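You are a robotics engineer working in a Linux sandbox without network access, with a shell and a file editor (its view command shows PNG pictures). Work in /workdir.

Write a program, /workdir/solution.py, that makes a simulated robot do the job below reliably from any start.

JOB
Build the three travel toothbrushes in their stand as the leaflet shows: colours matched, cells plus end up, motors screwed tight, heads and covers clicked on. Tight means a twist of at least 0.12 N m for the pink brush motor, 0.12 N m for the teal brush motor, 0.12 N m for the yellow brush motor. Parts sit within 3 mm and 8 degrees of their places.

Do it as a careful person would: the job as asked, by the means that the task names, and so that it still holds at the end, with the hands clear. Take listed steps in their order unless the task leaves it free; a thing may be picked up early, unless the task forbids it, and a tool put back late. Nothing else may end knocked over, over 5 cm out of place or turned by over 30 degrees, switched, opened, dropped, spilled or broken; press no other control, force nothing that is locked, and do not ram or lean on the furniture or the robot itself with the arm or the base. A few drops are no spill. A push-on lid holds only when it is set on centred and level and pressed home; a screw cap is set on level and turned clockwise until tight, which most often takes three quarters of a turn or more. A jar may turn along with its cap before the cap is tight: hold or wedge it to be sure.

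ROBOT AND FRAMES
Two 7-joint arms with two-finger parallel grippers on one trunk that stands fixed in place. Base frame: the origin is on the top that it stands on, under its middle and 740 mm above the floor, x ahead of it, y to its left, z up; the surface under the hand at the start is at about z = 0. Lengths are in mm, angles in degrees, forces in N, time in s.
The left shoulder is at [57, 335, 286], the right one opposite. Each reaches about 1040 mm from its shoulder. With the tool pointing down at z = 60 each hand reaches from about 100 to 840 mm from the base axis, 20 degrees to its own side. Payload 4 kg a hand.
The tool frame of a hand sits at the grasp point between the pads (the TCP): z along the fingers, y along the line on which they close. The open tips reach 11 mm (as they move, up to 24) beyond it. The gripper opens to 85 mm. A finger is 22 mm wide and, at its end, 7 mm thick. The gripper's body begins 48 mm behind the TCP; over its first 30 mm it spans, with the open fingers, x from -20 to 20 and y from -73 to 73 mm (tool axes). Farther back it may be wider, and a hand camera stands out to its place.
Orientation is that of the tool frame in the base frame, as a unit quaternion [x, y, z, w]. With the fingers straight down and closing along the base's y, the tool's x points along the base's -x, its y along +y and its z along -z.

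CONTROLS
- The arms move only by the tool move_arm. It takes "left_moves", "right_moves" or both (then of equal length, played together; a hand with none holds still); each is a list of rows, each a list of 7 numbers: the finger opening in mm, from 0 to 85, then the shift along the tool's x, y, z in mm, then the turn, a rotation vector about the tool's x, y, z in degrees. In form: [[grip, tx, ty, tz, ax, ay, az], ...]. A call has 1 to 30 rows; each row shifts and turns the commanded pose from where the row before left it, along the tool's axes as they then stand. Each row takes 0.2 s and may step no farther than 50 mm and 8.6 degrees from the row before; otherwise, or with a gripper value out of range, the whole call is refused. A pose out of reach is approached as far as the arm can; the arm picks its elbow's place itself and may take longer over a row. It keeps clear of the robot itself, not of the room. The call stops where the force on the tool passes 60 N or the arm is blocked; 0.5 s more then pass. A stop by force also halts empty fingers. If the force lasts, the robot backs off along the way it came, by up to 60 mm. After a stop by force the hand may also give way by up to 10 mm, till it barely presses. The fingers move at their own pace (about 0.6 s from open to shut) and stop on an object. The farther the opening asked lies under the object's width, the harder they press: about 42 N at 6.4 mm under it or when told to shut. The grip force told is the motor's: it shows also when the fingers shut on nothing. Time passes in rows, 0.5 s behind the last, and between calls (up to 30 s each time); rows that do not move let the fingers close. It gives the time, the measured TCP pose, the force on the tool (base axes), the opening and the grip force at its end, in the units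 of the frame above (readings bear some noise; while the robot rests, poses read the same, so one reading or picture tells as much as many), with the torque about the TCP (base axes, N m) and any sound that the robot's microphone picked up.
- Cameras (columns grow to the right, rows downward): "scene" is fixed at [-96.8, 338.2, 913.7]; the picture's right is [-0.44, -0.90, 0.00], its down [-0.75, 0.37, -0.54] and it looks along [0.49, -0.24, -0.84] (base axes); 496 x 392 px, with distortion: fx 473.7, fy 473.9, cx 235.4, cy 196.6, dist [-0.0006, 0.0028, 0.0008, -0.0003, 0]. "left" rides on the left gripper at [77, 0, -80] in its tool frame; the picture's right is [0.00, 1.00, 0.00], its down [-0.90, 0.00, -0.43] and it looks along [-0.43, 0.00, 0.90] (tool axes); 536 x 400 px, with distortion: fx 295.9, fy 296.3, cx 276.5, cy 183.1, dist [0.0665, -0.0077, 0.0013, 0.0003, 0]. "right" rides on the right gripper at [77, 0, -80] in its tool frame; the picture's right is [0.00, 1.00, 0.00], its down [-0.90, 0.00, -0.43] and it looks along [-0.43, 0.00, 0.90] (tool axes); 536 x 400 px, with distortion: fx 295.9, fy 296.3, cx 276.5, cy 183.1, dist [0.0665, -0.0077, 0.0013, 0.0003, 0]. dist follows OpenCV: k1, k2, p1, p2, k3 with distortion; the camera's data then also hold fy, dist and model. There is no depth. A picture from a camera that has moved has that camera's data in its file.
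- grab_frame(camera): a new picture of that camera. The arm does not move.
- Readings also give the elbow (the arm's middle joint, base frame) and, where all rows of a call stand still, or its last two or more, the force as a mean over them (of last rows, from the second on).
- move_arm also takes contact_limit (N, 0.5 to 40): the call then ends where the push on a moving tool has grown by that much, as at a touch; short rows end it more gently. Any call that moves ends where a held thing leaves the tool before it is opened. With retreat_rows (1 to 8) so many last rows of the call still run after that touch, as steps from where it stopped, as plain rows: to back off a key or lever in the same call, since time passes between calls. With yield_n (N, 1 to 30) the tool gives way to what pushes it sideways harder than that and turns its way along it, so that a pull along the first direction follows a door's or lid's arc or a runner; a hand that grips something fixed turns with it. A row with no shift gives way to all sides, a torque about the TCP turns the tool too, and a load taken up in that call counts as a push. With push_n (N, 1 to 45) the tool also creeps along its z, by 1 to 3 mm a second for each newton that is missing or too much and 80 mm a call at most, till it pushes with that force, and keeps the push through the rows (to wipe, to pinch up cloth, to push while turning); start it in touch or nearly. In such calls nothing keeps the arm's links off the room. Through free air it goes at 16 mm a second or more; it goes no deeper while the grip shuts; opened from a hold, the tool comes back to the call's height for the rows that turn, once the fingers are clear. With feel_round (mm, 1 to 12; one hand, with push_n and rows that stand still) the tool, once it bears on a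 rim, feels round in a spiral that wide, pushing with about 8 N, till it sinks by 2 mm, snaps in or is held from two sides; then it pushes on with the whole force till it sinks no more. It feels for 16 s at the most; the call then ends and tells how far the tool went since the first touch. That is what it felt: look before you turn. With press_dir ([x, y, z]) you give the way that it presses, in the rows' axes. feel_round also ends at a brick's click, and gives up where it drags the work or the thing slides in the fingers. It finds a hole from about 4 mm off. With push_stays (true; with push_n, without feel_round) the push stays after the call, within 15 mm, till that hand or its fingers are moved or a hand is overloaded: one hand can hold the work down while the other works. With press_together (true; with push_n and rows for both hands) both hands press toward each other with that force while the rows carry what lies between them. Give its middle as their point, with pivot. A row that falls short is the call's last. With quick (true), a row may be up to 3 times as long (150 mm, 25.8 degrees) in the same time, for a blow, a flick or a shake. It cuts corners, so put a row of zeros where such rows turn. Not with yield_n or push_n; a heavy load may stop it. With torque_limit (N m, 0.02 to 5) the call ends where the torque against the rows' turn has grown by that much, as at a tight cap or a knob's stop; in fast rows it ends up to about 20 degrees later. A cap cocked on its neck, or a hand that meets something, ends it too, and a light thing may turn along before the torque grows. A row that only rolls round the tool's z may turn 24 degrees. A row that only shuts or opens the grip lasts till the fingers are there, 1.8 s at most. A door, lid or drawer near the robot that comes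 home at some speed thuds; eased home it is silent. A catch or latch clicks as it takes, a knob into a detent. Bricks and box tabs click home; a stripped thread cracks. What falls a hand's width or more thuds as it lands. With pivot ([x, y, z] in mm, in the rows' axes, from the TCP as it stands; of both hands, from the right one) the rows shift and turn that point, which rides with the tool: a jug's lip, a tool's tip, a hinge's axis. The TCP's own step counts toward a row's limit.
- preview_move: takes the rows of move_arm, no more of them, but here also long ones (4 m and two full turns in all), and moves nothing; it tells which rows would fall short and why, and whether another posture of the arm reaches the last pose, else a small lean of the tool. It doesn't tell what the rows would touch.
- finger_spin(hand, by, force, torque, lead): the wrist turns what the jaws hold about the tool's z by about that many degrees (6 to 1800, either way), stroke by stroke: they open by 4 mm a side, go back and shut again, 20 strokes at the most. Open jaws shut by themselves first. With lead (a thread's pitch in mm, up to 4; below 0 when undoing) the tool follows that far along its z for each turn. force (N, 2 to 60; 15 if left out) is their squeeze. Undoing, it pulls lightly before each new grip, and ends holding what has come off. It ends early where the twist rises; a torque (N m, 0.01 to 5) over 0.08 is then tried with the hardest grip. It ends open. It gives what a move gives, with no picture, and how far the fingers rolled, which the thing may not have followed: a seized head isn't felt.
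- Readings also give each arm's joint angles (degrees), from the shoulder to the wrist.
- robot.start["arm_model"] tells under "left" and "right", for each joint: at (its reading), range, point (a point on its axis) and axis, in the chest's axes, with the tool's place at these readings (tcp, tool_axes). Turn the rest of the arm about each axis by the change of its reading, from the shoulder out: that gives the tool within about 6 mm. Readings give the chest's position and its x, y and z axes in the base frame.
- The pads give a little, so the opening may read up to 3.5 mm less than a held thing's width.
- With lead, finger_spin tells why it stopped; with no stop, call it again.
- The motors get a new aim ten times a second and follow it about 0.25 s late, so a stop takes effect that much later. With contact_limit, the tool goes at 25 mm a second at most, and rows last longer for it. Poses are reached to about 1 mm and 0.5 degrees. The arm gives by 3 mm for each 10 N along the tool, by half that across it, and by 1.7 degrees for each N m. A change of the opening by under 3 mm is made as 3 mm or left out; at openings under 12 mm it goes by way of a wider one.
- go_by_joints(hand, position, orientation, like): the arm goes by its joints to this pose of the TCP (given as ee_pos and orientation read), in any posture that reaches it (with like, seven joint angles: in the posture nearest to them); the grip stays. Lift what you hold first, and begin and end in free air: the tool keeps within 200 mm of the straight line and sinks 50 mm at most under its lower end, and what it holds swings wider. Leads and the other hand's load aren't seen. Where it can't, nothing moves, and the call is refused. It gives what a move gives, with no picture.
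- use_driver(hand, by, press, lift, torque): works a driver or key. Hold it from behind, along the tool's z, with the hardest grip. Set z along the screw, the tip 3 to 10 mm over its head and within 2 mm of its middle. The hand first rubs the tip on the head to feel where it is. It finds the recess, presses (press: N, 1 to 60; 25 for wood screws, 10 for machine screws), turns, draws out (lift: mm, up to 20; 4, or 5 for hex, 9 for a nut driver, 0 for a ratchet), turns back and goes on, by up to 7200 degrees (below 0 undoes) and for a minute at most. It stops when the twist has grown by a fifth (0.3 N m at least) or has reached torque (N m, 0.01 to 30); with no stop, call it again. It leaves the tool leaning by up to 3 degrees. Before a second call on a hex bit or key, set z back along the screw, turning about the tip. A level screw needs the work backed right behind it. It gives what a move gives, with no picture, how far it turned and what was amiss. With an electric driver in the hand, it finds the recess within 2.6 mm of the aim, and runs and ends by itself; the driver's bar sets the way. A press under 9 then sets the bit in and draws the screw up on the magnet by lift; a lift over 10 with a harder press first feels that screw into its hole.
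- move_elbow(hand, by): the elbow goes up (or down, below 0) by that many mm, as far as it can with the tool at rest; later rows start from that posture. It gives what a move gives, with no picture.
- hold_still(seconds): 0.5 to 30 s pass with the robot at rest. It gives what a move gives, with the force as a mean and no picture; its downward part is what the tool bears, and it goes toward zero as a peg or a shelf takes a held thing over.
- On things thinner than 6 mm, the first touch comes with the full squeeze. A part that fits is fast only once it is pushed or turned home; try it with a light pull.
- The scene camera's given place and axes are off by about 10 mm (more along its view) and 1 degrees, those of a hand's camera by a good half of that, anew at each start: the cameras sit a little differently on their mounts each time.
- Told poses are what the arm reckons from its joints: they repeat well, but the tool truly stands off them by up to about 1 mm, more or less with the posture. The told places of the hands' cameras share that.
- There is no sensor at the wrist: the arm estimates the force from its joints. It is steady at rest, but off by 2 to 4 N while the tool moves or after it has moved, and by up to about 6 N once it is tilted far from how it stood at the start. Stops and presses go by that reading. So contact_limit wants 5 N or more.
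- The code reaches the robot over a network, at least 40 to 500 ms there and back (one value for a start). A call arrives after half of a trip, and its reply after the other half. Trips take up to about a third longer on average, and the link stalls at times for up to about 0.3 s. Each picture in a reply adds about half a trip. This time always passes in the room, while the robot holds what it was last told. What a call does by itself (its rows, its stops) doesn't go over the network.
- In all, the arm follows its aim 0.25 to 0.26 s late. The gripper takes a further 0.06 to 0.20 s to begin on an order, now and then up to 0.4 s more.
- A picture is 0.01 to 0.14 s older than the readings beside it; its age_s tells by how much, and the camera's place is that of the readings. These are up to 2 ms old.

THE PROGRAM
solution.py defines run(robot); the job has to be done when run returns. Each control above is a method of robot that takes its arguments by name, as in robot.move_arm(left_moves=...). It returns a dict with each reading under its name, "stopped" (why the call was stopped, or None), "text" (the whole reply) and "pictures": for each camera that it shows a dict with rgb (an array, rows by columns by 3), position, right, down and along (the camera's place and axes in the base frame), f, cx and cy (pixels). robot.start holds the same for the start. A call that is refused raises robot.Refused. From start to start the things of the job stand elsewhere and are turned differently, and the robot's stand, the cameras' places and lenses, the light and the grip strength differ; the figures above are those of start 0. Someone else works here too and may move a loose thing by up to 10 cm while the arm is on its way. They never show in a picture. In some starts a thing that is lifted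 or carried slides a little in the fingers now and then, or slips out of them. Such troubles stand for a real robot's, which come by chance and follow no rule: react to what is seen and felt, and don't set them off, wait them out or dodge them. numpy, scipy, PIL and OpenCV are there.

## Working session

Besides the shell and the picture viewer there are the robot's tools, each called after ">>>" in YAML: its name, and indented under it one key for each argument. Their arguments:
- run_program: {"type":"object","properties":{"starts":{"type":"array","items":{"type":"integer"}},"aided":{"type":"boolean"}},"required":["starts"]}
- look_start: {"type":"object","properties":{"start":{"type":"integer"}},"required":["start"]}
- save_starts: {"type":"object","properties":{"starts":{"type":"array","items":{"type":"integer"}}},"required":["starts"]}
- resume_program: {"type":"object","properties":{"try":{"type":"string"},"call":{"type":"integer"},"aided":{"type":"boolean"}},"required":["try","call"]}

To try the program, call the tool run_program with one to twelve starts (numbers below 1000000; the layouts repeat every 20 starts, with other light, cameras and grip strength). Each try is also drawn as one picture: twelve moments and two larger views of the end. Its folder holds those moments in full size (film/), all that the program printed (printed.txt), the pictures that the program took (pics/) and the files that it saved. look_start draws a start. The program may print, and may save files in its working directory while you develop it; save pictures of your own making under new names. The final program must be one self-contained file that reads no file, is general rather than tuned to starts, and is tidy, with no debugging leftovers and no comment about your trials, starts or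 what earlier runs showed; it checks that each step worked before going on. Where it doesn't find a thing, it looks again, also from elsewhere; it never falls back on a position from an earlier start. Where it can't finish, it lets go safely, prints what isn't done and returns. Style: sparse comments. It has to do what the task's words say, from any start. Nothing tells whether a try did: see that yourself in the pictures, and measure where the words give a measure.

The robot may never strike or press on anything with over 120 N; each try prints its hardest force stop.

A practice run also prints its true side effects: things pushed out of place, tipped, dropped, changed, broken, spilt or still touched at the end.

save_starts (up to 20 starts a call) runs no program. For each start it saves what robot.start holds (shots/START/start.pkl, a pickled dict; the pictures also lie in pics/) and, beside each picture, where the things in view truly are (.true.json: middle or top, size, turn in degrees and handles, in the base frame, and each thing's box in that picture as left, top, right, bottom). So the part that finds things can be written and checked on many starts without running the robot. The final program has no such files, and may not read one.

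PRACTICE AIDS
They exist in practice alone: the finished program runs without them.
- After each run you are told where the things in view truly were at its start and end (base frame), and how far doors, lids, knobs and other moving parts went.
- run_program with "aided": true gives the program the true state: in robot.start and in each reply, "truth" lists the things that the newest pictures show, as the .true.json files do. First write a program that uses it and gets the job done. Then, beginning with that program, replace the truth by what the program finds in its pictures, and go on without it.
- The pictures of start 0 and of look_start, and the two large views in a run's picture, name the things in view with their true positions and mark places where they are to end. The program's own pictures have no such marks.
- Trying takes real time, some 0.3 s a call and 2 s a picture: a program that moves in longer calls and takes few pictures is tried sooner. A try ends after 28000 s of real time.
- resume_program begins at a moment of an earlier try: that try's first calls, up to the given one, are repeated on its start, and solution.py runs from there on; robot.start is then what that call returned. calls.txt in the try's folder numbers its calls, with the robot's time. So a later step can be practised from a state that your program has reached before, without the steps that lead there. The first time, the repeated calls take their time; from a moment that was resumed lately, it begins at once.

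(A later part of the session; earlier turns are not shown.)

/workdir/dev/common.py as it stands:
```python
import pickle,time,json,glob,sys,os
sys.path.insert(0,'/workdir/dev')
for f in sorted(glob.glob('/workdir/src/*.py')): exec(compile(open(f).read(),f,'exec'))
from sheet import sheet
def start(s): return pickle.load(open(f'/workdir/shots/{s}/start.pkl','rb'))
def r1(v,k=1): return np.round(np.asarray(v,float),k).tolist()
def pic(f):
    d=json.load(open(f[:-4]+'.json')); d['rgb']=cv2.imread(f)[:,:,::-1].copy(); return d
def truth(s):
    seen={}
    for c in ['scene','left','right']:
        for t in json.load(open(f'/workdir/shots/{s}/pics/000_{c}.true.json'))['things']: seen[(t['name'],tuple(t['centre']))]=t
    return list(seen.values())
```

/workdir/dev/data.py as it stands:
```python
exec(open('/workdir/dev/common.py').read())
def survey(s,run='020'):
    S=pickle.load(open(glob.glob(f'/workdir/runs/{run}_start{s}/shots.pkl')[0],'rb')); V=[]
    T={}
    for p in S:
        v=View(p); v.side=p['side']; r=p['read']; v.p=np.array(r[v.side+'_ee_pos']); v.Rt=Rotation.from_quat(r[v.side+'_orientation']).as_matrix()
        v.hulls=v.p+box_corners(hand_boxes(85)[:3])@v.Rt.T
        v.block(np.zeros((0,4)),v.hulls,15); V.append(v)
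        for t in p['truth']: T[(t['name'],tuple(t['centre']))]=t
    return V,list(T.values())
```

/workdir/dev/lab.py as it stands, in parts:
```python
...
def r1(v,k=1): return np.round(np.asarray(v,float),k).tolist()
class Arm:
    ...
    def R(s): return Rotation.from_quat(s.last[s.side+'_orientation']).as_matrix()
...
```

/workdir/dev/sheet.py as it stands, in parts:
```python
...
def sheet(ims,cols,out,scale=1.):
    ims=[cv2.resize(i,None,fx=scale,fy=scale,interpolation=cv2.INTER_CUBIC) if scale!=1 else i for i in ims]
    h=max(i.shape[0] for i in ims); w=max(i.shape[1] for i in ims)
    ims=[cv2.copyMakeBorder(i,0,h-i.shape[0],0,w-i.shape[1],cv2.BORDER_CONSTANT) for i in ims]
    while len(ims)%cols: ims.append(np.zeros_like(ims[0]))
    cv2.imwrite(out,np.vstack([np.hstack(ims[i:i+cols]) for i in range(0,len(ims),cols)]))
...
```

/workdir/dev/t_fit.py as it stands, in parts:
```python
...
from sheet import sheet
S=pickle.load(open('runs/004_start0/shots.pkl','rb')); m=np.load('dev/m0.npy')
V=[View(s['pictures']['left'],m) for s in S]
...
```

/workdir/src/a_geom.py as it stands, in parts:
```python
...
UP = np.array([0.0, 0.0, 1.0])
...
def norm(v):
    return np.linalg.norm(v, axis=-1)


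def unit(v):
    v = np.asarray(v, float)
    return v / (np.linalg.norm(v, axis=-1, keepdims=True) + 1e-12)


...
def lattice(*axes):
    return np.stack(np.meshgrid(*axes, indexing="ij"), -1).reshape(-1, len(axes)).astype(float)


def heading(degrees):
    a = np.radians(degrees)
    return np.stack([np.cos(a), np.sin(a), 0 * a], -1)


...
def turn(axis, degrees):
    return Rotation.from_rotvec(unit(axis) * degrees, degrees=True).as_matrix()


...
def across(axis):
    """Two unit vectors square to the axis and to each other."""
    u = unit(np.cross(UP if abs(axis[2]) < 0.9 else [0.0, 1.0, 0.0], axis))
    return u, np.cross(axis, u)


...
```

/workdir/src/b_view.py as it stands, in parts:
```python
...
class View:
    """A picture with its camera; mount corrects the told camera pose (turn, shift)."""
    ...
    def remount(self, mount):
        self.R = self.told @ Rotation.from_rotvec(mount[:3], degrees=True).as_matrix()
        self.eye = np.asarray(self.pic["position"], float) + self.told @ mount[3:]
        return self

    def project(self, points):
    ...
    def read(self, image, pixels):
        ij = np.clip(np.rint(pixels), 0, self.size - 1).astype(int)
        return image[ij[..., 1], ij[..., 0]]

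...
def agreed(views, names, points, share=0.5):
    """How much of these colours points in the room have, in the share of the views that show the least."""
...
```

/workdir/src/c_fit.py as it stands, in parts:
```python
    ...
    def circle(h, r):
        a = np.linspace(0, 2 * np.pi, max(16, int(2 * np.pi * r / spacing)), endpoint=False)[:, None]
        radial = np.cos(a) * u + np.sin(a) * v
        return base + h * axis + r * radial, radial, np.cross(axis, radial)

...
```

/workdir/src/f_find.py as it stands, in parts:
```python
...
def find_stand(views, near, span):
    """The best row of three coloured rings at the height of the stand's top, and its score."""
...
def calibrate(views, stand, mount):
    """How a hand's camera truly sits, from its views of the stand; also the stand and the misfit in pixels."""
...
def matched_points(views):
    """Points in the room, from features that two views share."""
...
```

View /workdir/view/a.png

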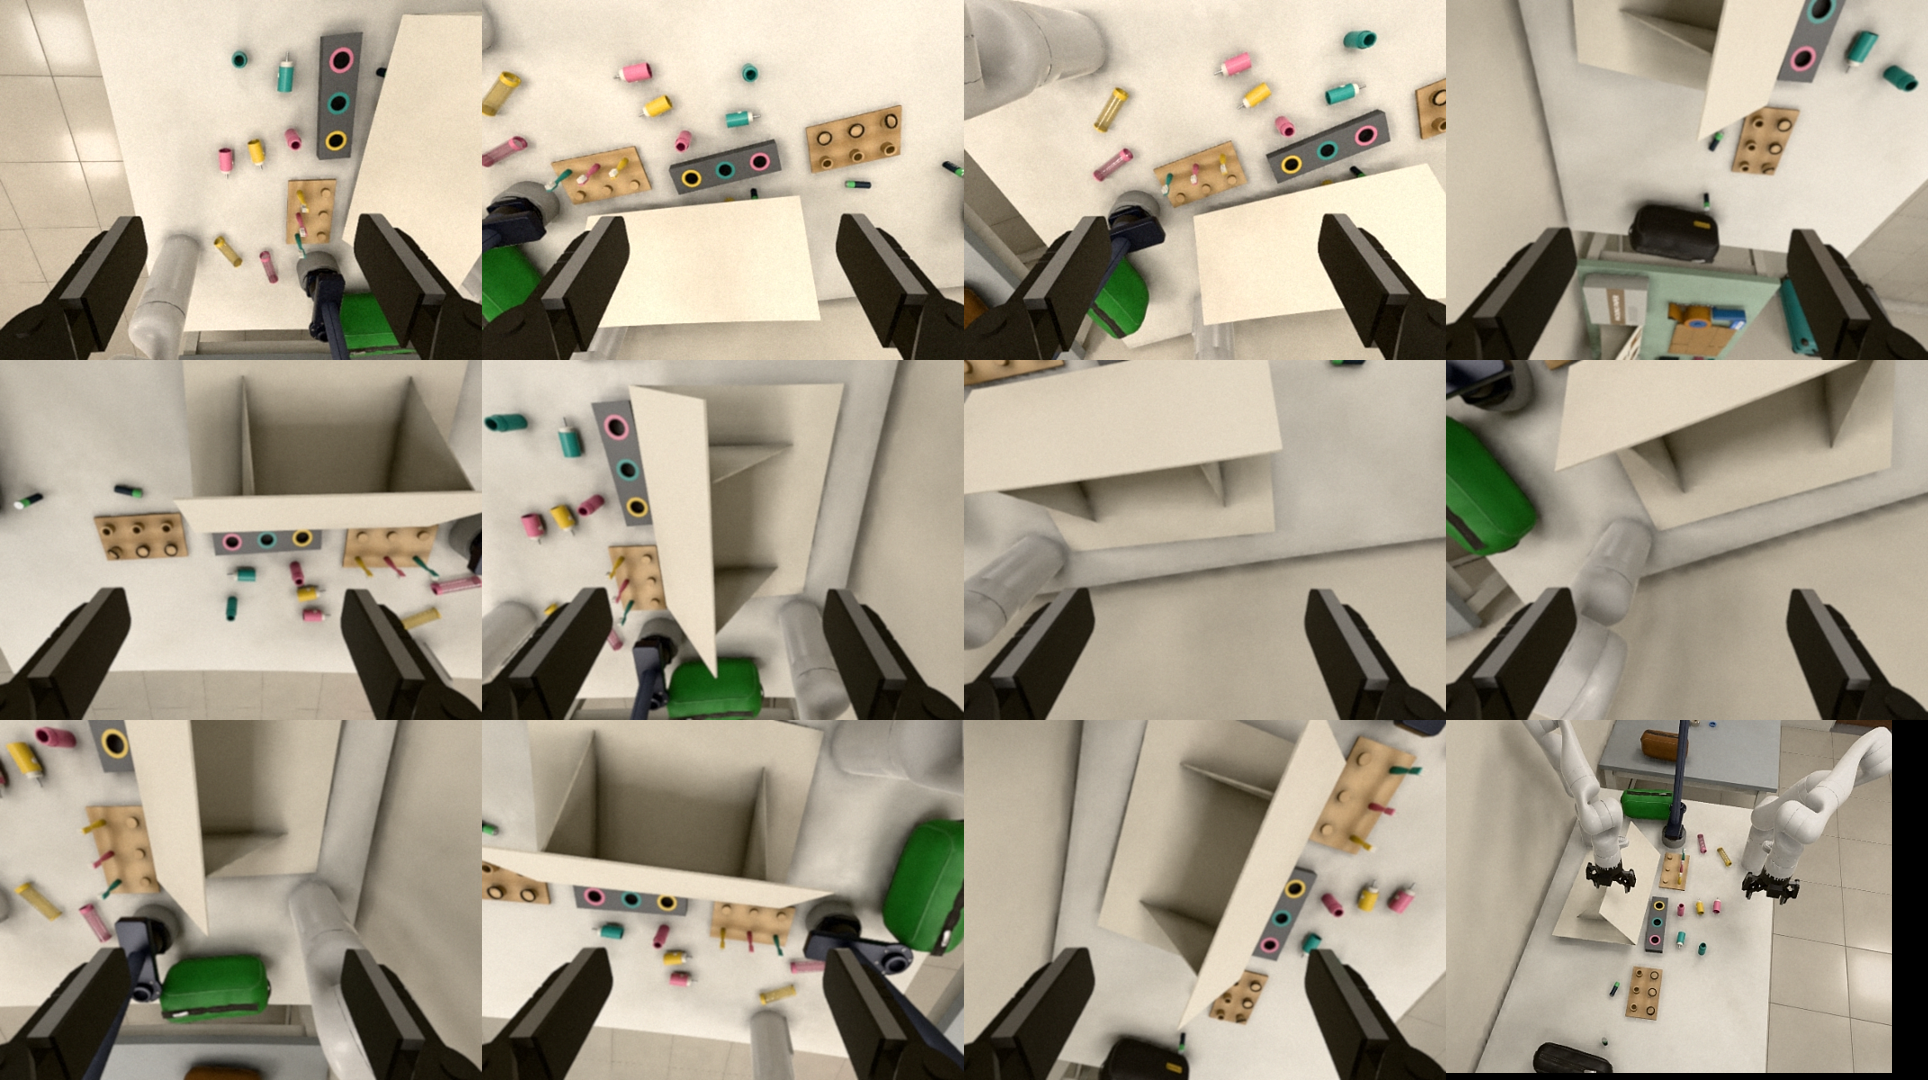

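```bash
cd /workdir && cat >> src/f_find.py <<'E'


def find_leaflet(views):
    """The corners of the leaflet on its easel (foot, foot, top, top), or None."""
    points = matched_points(views)
    points = points[(points[:, 2] > 45) & (points[:, 2] < 380) & (norm(points[:, :2]) > 150)]
    if len(points) < 60:
        return None
    a, b, c = points[np.random.default_rng(0).integers(len(points), size=(3, 600))]
    normals = unit(np.cross(b - a, c - a))
    on = (abs(points @ normals.T - (a * normals).sum(1)) < 6) & (norm(normals[:, :2]) > 0.6)
    on = on[:, on.sum(0).argmax()]
    if on.sum() < max(60, 0.3 * len(points)):
        return None
    for _ in range(3):
        middle = points[on].mean(0)
        normal = np.linalg.svd(points[on] - middle, full_matrices=False)[2][2]
        on = abs((points - middle) @ normal) < 7
    along, rise = across(normal)
    ends = np.percentile((points[on] - middle) @ along, (0.5, 99.5)) + (-25, 25)
    heights = np.array([0, np.percentile(points[on, 2], 99.5) + 22])
    return np.array([middle + s * along + (z - middle[2]) / rise[2] * rise for z in heights for s in ends])
E
cat > /tmp/s.py <<'E'
exec(open('dev/data.py').read())
ims=[]
for s,ks,wall in ((0,(3,8,11,15),(1,-428)),(1,(0,1,7,11),(1,428)),(5,(0,1,8,9),(0,800))):
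    V,T=survey(s); t=time.time()
    L=find_leaflet(V); print(s,'raw',r1(L,0))
    sc,st=max((find_stand([v],(350,0),400) for v in V[2:4]+V[9:11]),key=lambda b:b[0])
    for side in ('left','right'):
        vs=[v for v in V if v.side==side]
        m,s2,e=calibrate(vs,st,np.zeros(6)); [v.remount(m) for v in vs]
    L=find_leaflet(V); print(s,'cal',r1(L,0),norm(L[0]-L[1]),norm(L[0]-L[2]))
    for k in ks:
        v=V[k]; im=v.rgb[:,:,::-1].astype(np.uint8).copy()
        for a,b in ((0,1),(1,3),(3,2),(2,0)):
            cv2.polylines(im,[v.project(np.linspace(L[a],L[b],30)).astype(np.int32)],False,(0,0,255),1)
        for d in (-50,0,50):
            P=np.zeros((40,3)); P[:,wall[0]]=wall[1]+d; P[:,1-wall[0]]=np.linspace(-500,900,40); P=P[(P-v.eye)@v.R[:,2]>100]
            for u in v.project(P): cv2.circle(im,tuple(u.astype(int)),1,(255,0,0) if d else (0,160,0),-1)
        ims.append(im)
sheet(ims,4,'view/a.png',.92)
E
python3 /tmp/s.py
```

```text
0 raw [[224.0, -185.0, 0.0], [617.0, -206.0, 0.0], [216.0, -339.0, 281.0], [609.0, -360.0, 281.0]]
0 cal [[683.0, -204.0, 0.0], [227.0, -173.0, 0.0], [672.0, -367.0, 285.0], [216.0, -336.0, 285.0]] 457.26276575230986 328.89750874701963
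1 raw nan
1 cal [[647.0, 213.0, 0.0], [196.0, 205.0, 0.0], [644.0, 376.0, 285.0], [193.0, 368.0, 285.0]] 451.0881661704699 328.85124795865437
5 raw [[551.0, 309.0, 0.0], [526.0, -137.0, 0.0], [717.0, 300.0, 278.0], [692.0, -146.0, 278.0]]
5 cal [[528.0, -136.0, 0.0], [551.0, 311.0, 0.0], [690.0, -144.0, 282.0], [714.0, 302.0, 282.0]] 447.024567173923 326.05847488029826
```

View /workdir/view/a.png

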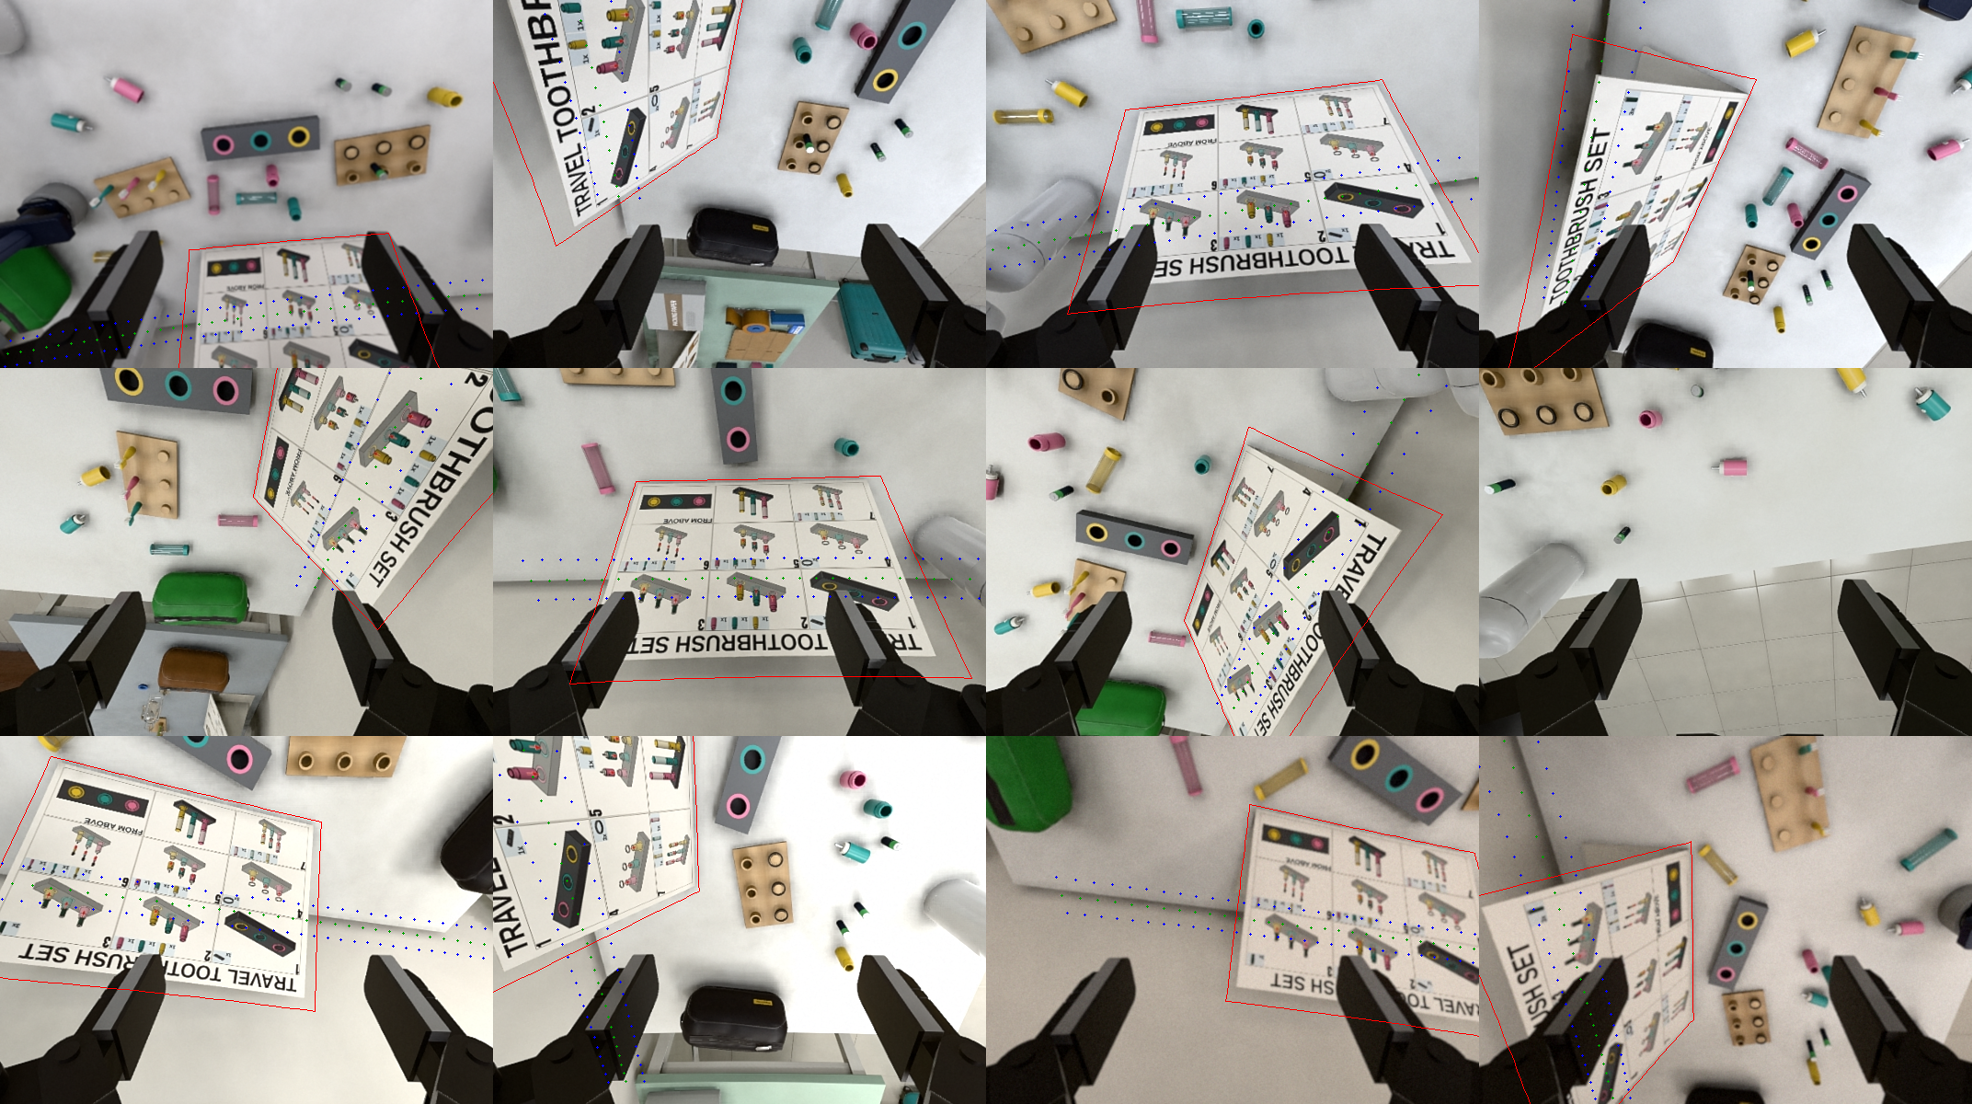

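```bash
cd /workdir && cat > /tmp/s.py <<'E'
exec(open('dev/data.py').read())
ims=[]
for s in (0,1,5):
    V,T=survey(s); t=time.time()
    sc,st=max((find_stand([v],(350,0),400) for v in V[2:4]+V[9:11]),key=lambda b:b[0])
    for side in ('left','right'):
        vs=[v for v in V if v.side==side]
        m,s2,e=calibrate(vs,st,np.zeros(6)); [v.remount(m) for v in vs]
    xs,ys,zs=np.arange(-350,1100,8),np.arange(-750,750,8),np.arange(10,400,20)
    G=lattice(xs,ys,zs); t=time.time(); H=agreed(V,'black green',G,.3).reshape(len(xs),len(ys),-1)>.6; print(time.time()-t)
    top=(H*zs).max(2); im=cv2.applyColorMap(np.uint8(top/400*255),cv2.COLORMAP_JET); im[top==0]=255
    im=cv2.resize(im[::-1,::-1],None,fx=3.4,fy=3.4,interpolation=0); ims.append(im)
    for k,z in enumerate(zs):
        P=G.reshape(len(xs),len(ys),-1,3)[:,:,k][H[:,:,k]]; P=P[(abs(P[:,1])<60)&(abs(P[:,0])<200)]
        if len(P) and s<2: print(s,z,P.min(0)[:2],P.max(0)[:2])
    v=V[{0:14,1:3,5:3}[s]]
    im=(255*(v.rgb[:,:,::-1]/255)**.5).astype(np.uint8).copy(); im=cv2.resize(im,None,fx=4,fy=4,interpolation=cv2.INTER_CUBIC)
    for z,r in ((0,50),(40,50),(100,50)):
        cv2.polylines(im,[((v.project(heading(np.arange(0,361,10))*r+[0,0,z])+.5)*4).astype(np.int32)],False,(0,0,255),1)
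    u=(v.project([0,0,60.])*4).astype(int); ims.append(im[max(0,u[1]-310):u[1]+310,max(0,u[0]-320):u[0]+320])
sheet(ims[::2]+ims[1::2],3,'view/a.png')
E
python3 /tmp/s.py
```

```text
1.4969940185546875
0 10 [-198.  -54.] [10. 10.]
0 30 [-198.  -54.] [26. 34.]
0 50 [-198.  -54.] [42. 34.]
0 70 [-198.  -54.] [58. 34.]
0 90 [-190.  -54.] [66. 50.]
0 110 [-158.  -54.] [82. 50.]
0 130 [-134.  -54.] [66. 34.]
0 150 [-70. -54.] [66. 42.]
0 170 [-198.  -54.] [66. 58.]
0 190 [-166.  -46.] [66. 50.]
0 210 [-22. -54.] [66. 50.]
0 230 [-142.  -54.] [66. 42.]
1.6015846729278564
1 10 [-198.  -22.] [ 2. 58.]
1 30 [-198.  -30.] [26. 58.]
1 50 [-198.  -30.] [50. 58.]
1 70 [-198.  -38.] [58. 58.]
1 90 [-198.  -30.] [66. 58.]
1 110 [-166.  -30.] [66. 58.]
1 130 [-134.  -14.] [58. 58.]
1 150 [-126.   -6.] [66. 58.]
1 170 [-46.   2.] [50. 58.]
1 190 [-14. -22.] [50. 58.]
1 210 [18. 10.] [50. 26.]
1.4452321529388428
```

View /workdir/view/a.png

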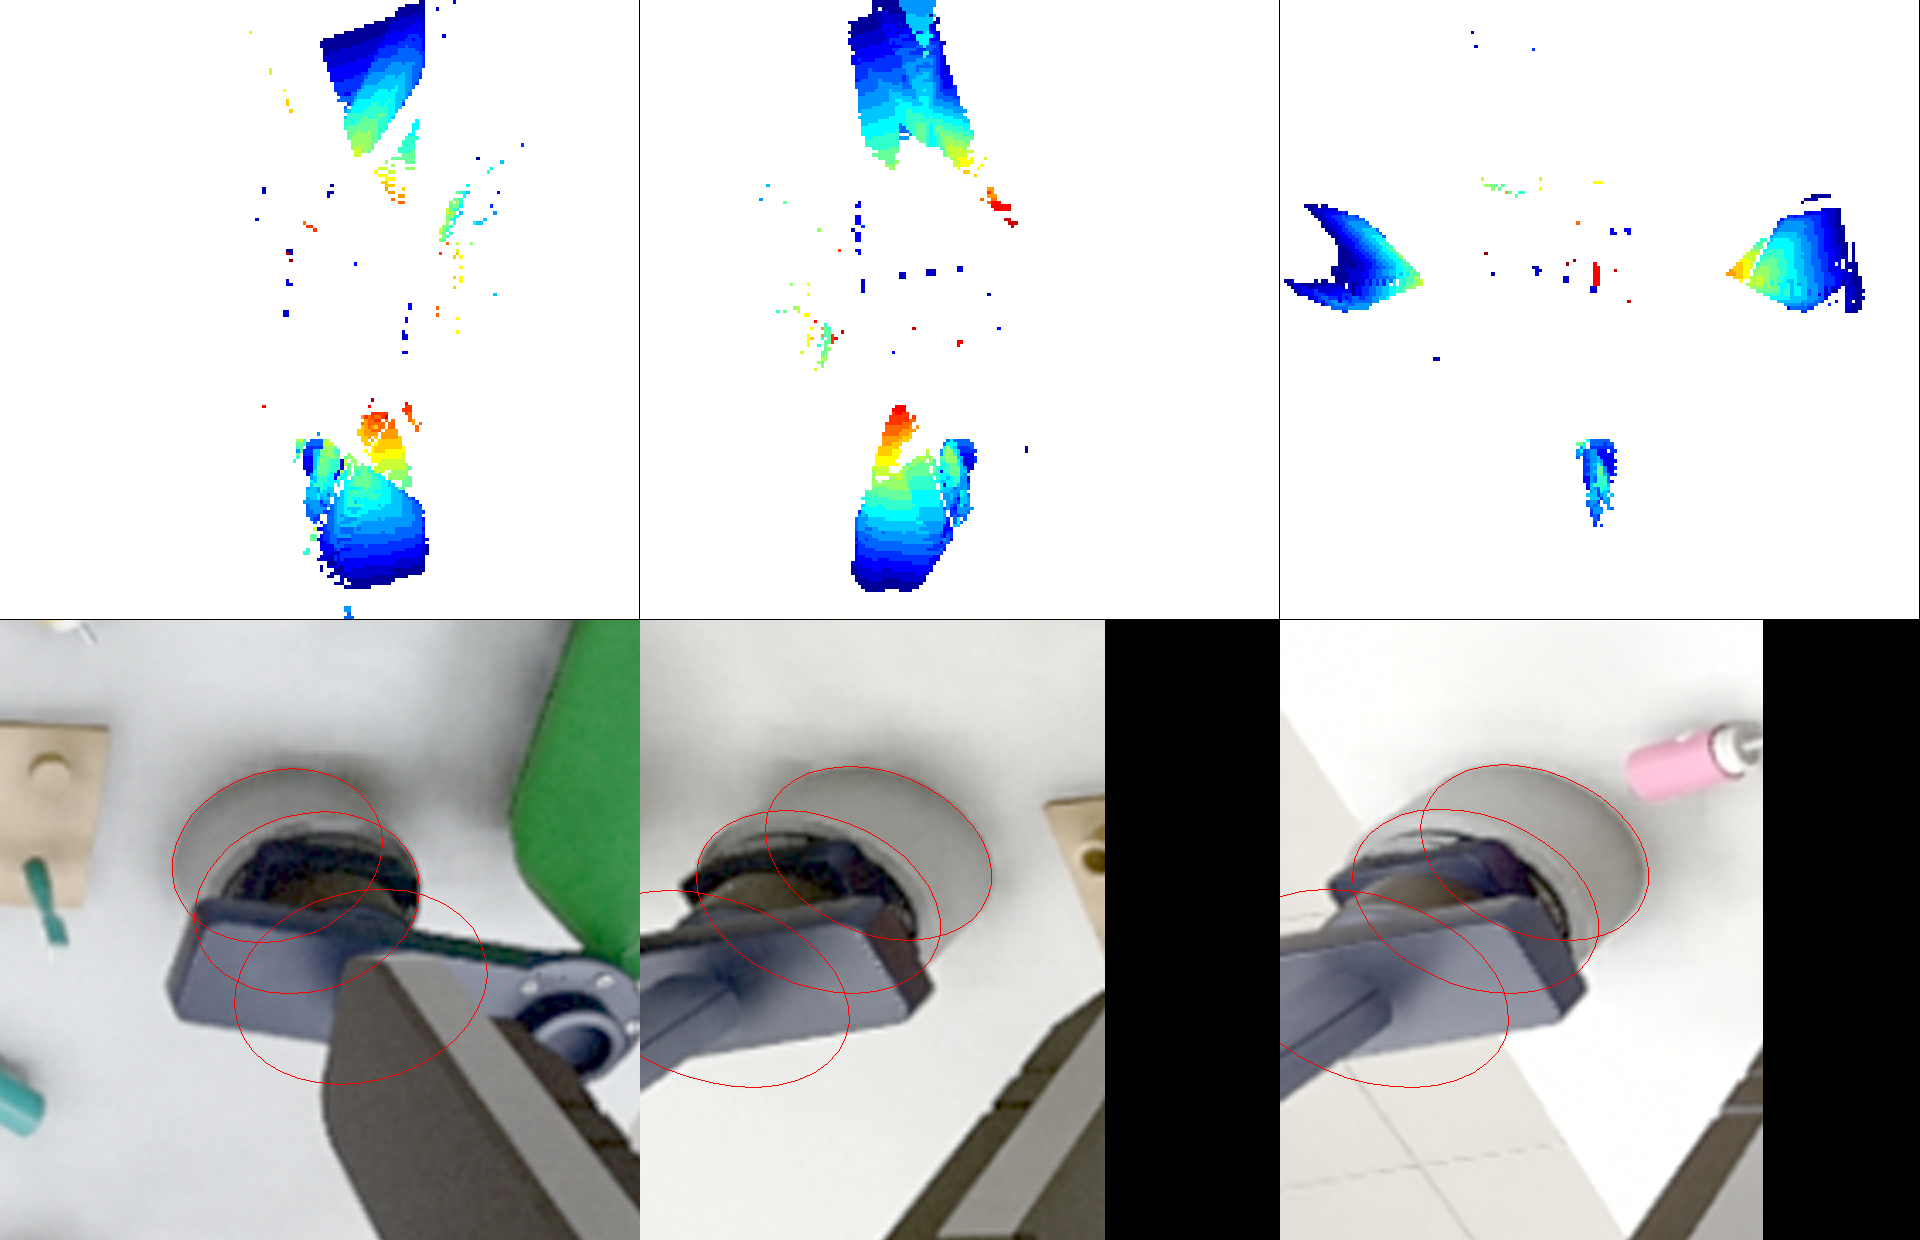

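```bash
cd /workdir && cat > /tmp/s.py <<'E'
exec(open('dev/data.py').read())
ims=[]
for s in (1,5):
    V,T=survey(s); t=time.time()
    sc,st=max((find_stand([v],(350,0),400) for v in V[2:4]+V[9:11]),key=lambda b:b[0])
    for side in ('left','right'):
        vs=[v for v in V if v.side==side]
        m,s2,e=calibrate(vs,st,np.zeros(6)); [v.remount(m) for v in vs]
    xs,zs=np.arange(-300,150,1.),np.arange(450,-1,-1.)
    for k in (2,3,4,5,10,14):
        v=V[k]; G=lattice(zs,xs,[0])[:,[1,2,0]]; u=v.project(G).reshape(len(zs),len(xs),2).astype(np.float32)
        im=cv2.remap((255*(v.rgb[:,:,::-1]/255)**.6).astype(np.uint8),u[...,0],u[...,1],cv2.INTER_LINEAR)
        for x in range(-300,150,50): cv2.line(im,(x+300,0),(x+300,450),(0,0,255) if x==0 else (0,200,255),1)
        for z in range(0,450,50): cv2.line(im,(0,450-z),(450,450-z),(0,200,255),1)
        cv2.putText(im,str(r1(v.eye,0)),(5,15),0,.5,(0,0,255)); ims.append(im)
sheet(ims,4,'view/a.png')
E
python3 /tmp/s.py
```

```text
(no output)
```

View /workdir/view/a.png

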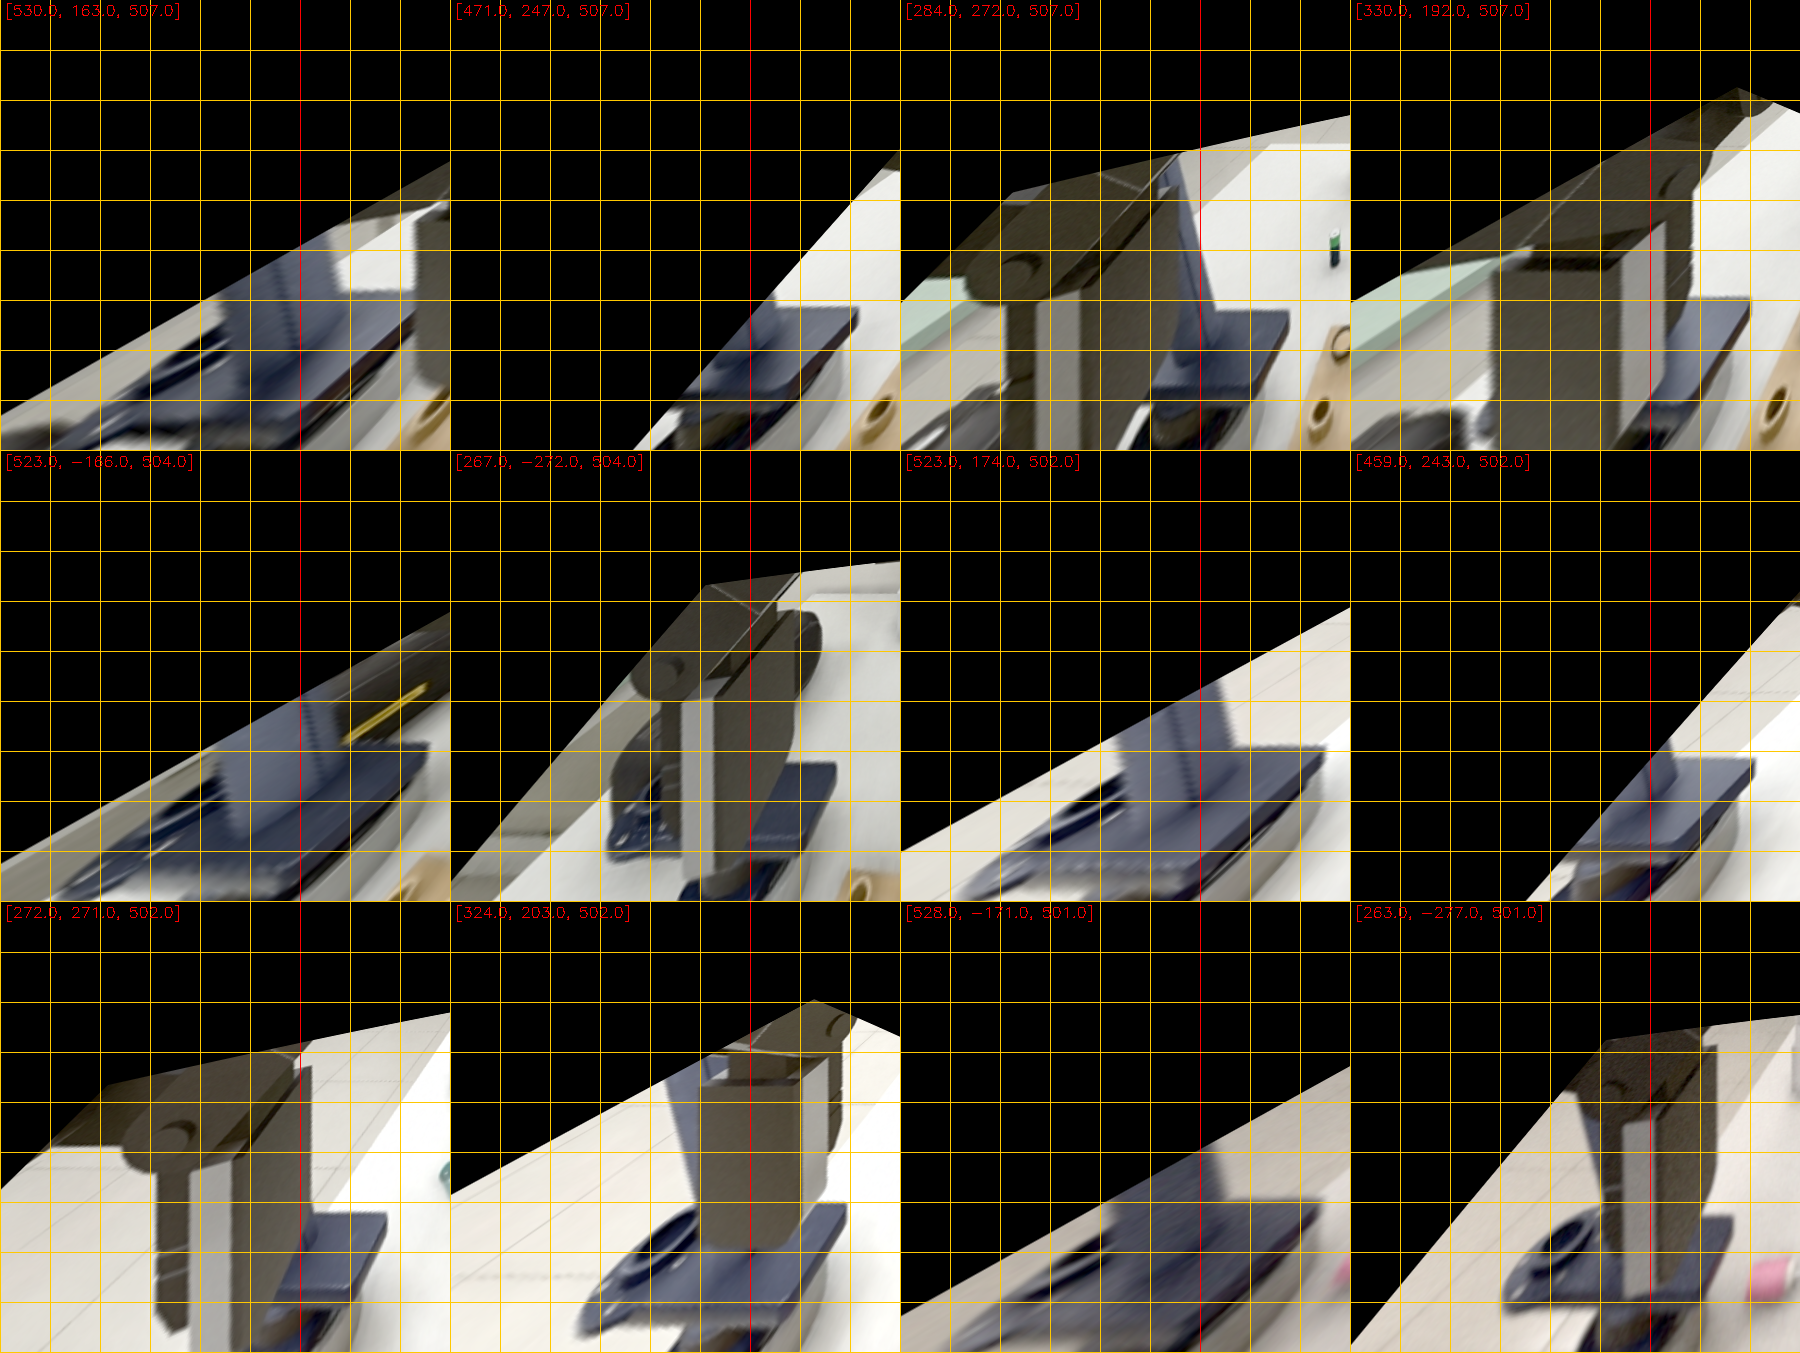

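```bash
cd /workdir && cat > /tmp/s.py <<'E'
exec(open('dev/data.py').read())
S=pickle.load(open('runs/004_start0/shots.pkl','rb')); m=np.load('dev/m0.npy')
V=[View(s['pictures']['left'],m) for s in S]
ims=[]
for c,yaw,ks in (((660,16),0,(8,9,10)),((174,29),7,(15,16,17))):
  for k in ks:
    v=V[k]; a,b=np.arange(-110,110,.4),np.arange(40,-90,-.4)
    G=lattice(b,a,[8])[:,[1,0,2]]@turn(UP,yaw).T+[*c,0]; u=v.project(G).reshape(len(b),len(a),2).astype(np.float32)
    im=cv2.remap(v.rgb[:,:,::-1].astype(np.uint8),u[...,0],u[...,1],cv2.INTER_CUBIC)
    for x in range(-100,110,20): cv2.line(im,(int((x+110)/.4),0),(int((x+110)/.4),450),(0,0,255) if x==0 else (200,200,0),1)
    for y in range(-80,40,20): cv2.line(im,(0,int((40-y)/.4)),(550,int((40-y)/.4)),(0,0,255) if y==0 else (200,200,0),1)
    cv2.putText(im,str(r1((v.eye-[*c,8])@turn(UP,yaw),0)),(5,15),0,.5,(0,0,255)); ims.append(im)
sheet(ims,3,'view/a.png',1.15)
E
python3 /tmp/s.py
```

```text
(no output)
```

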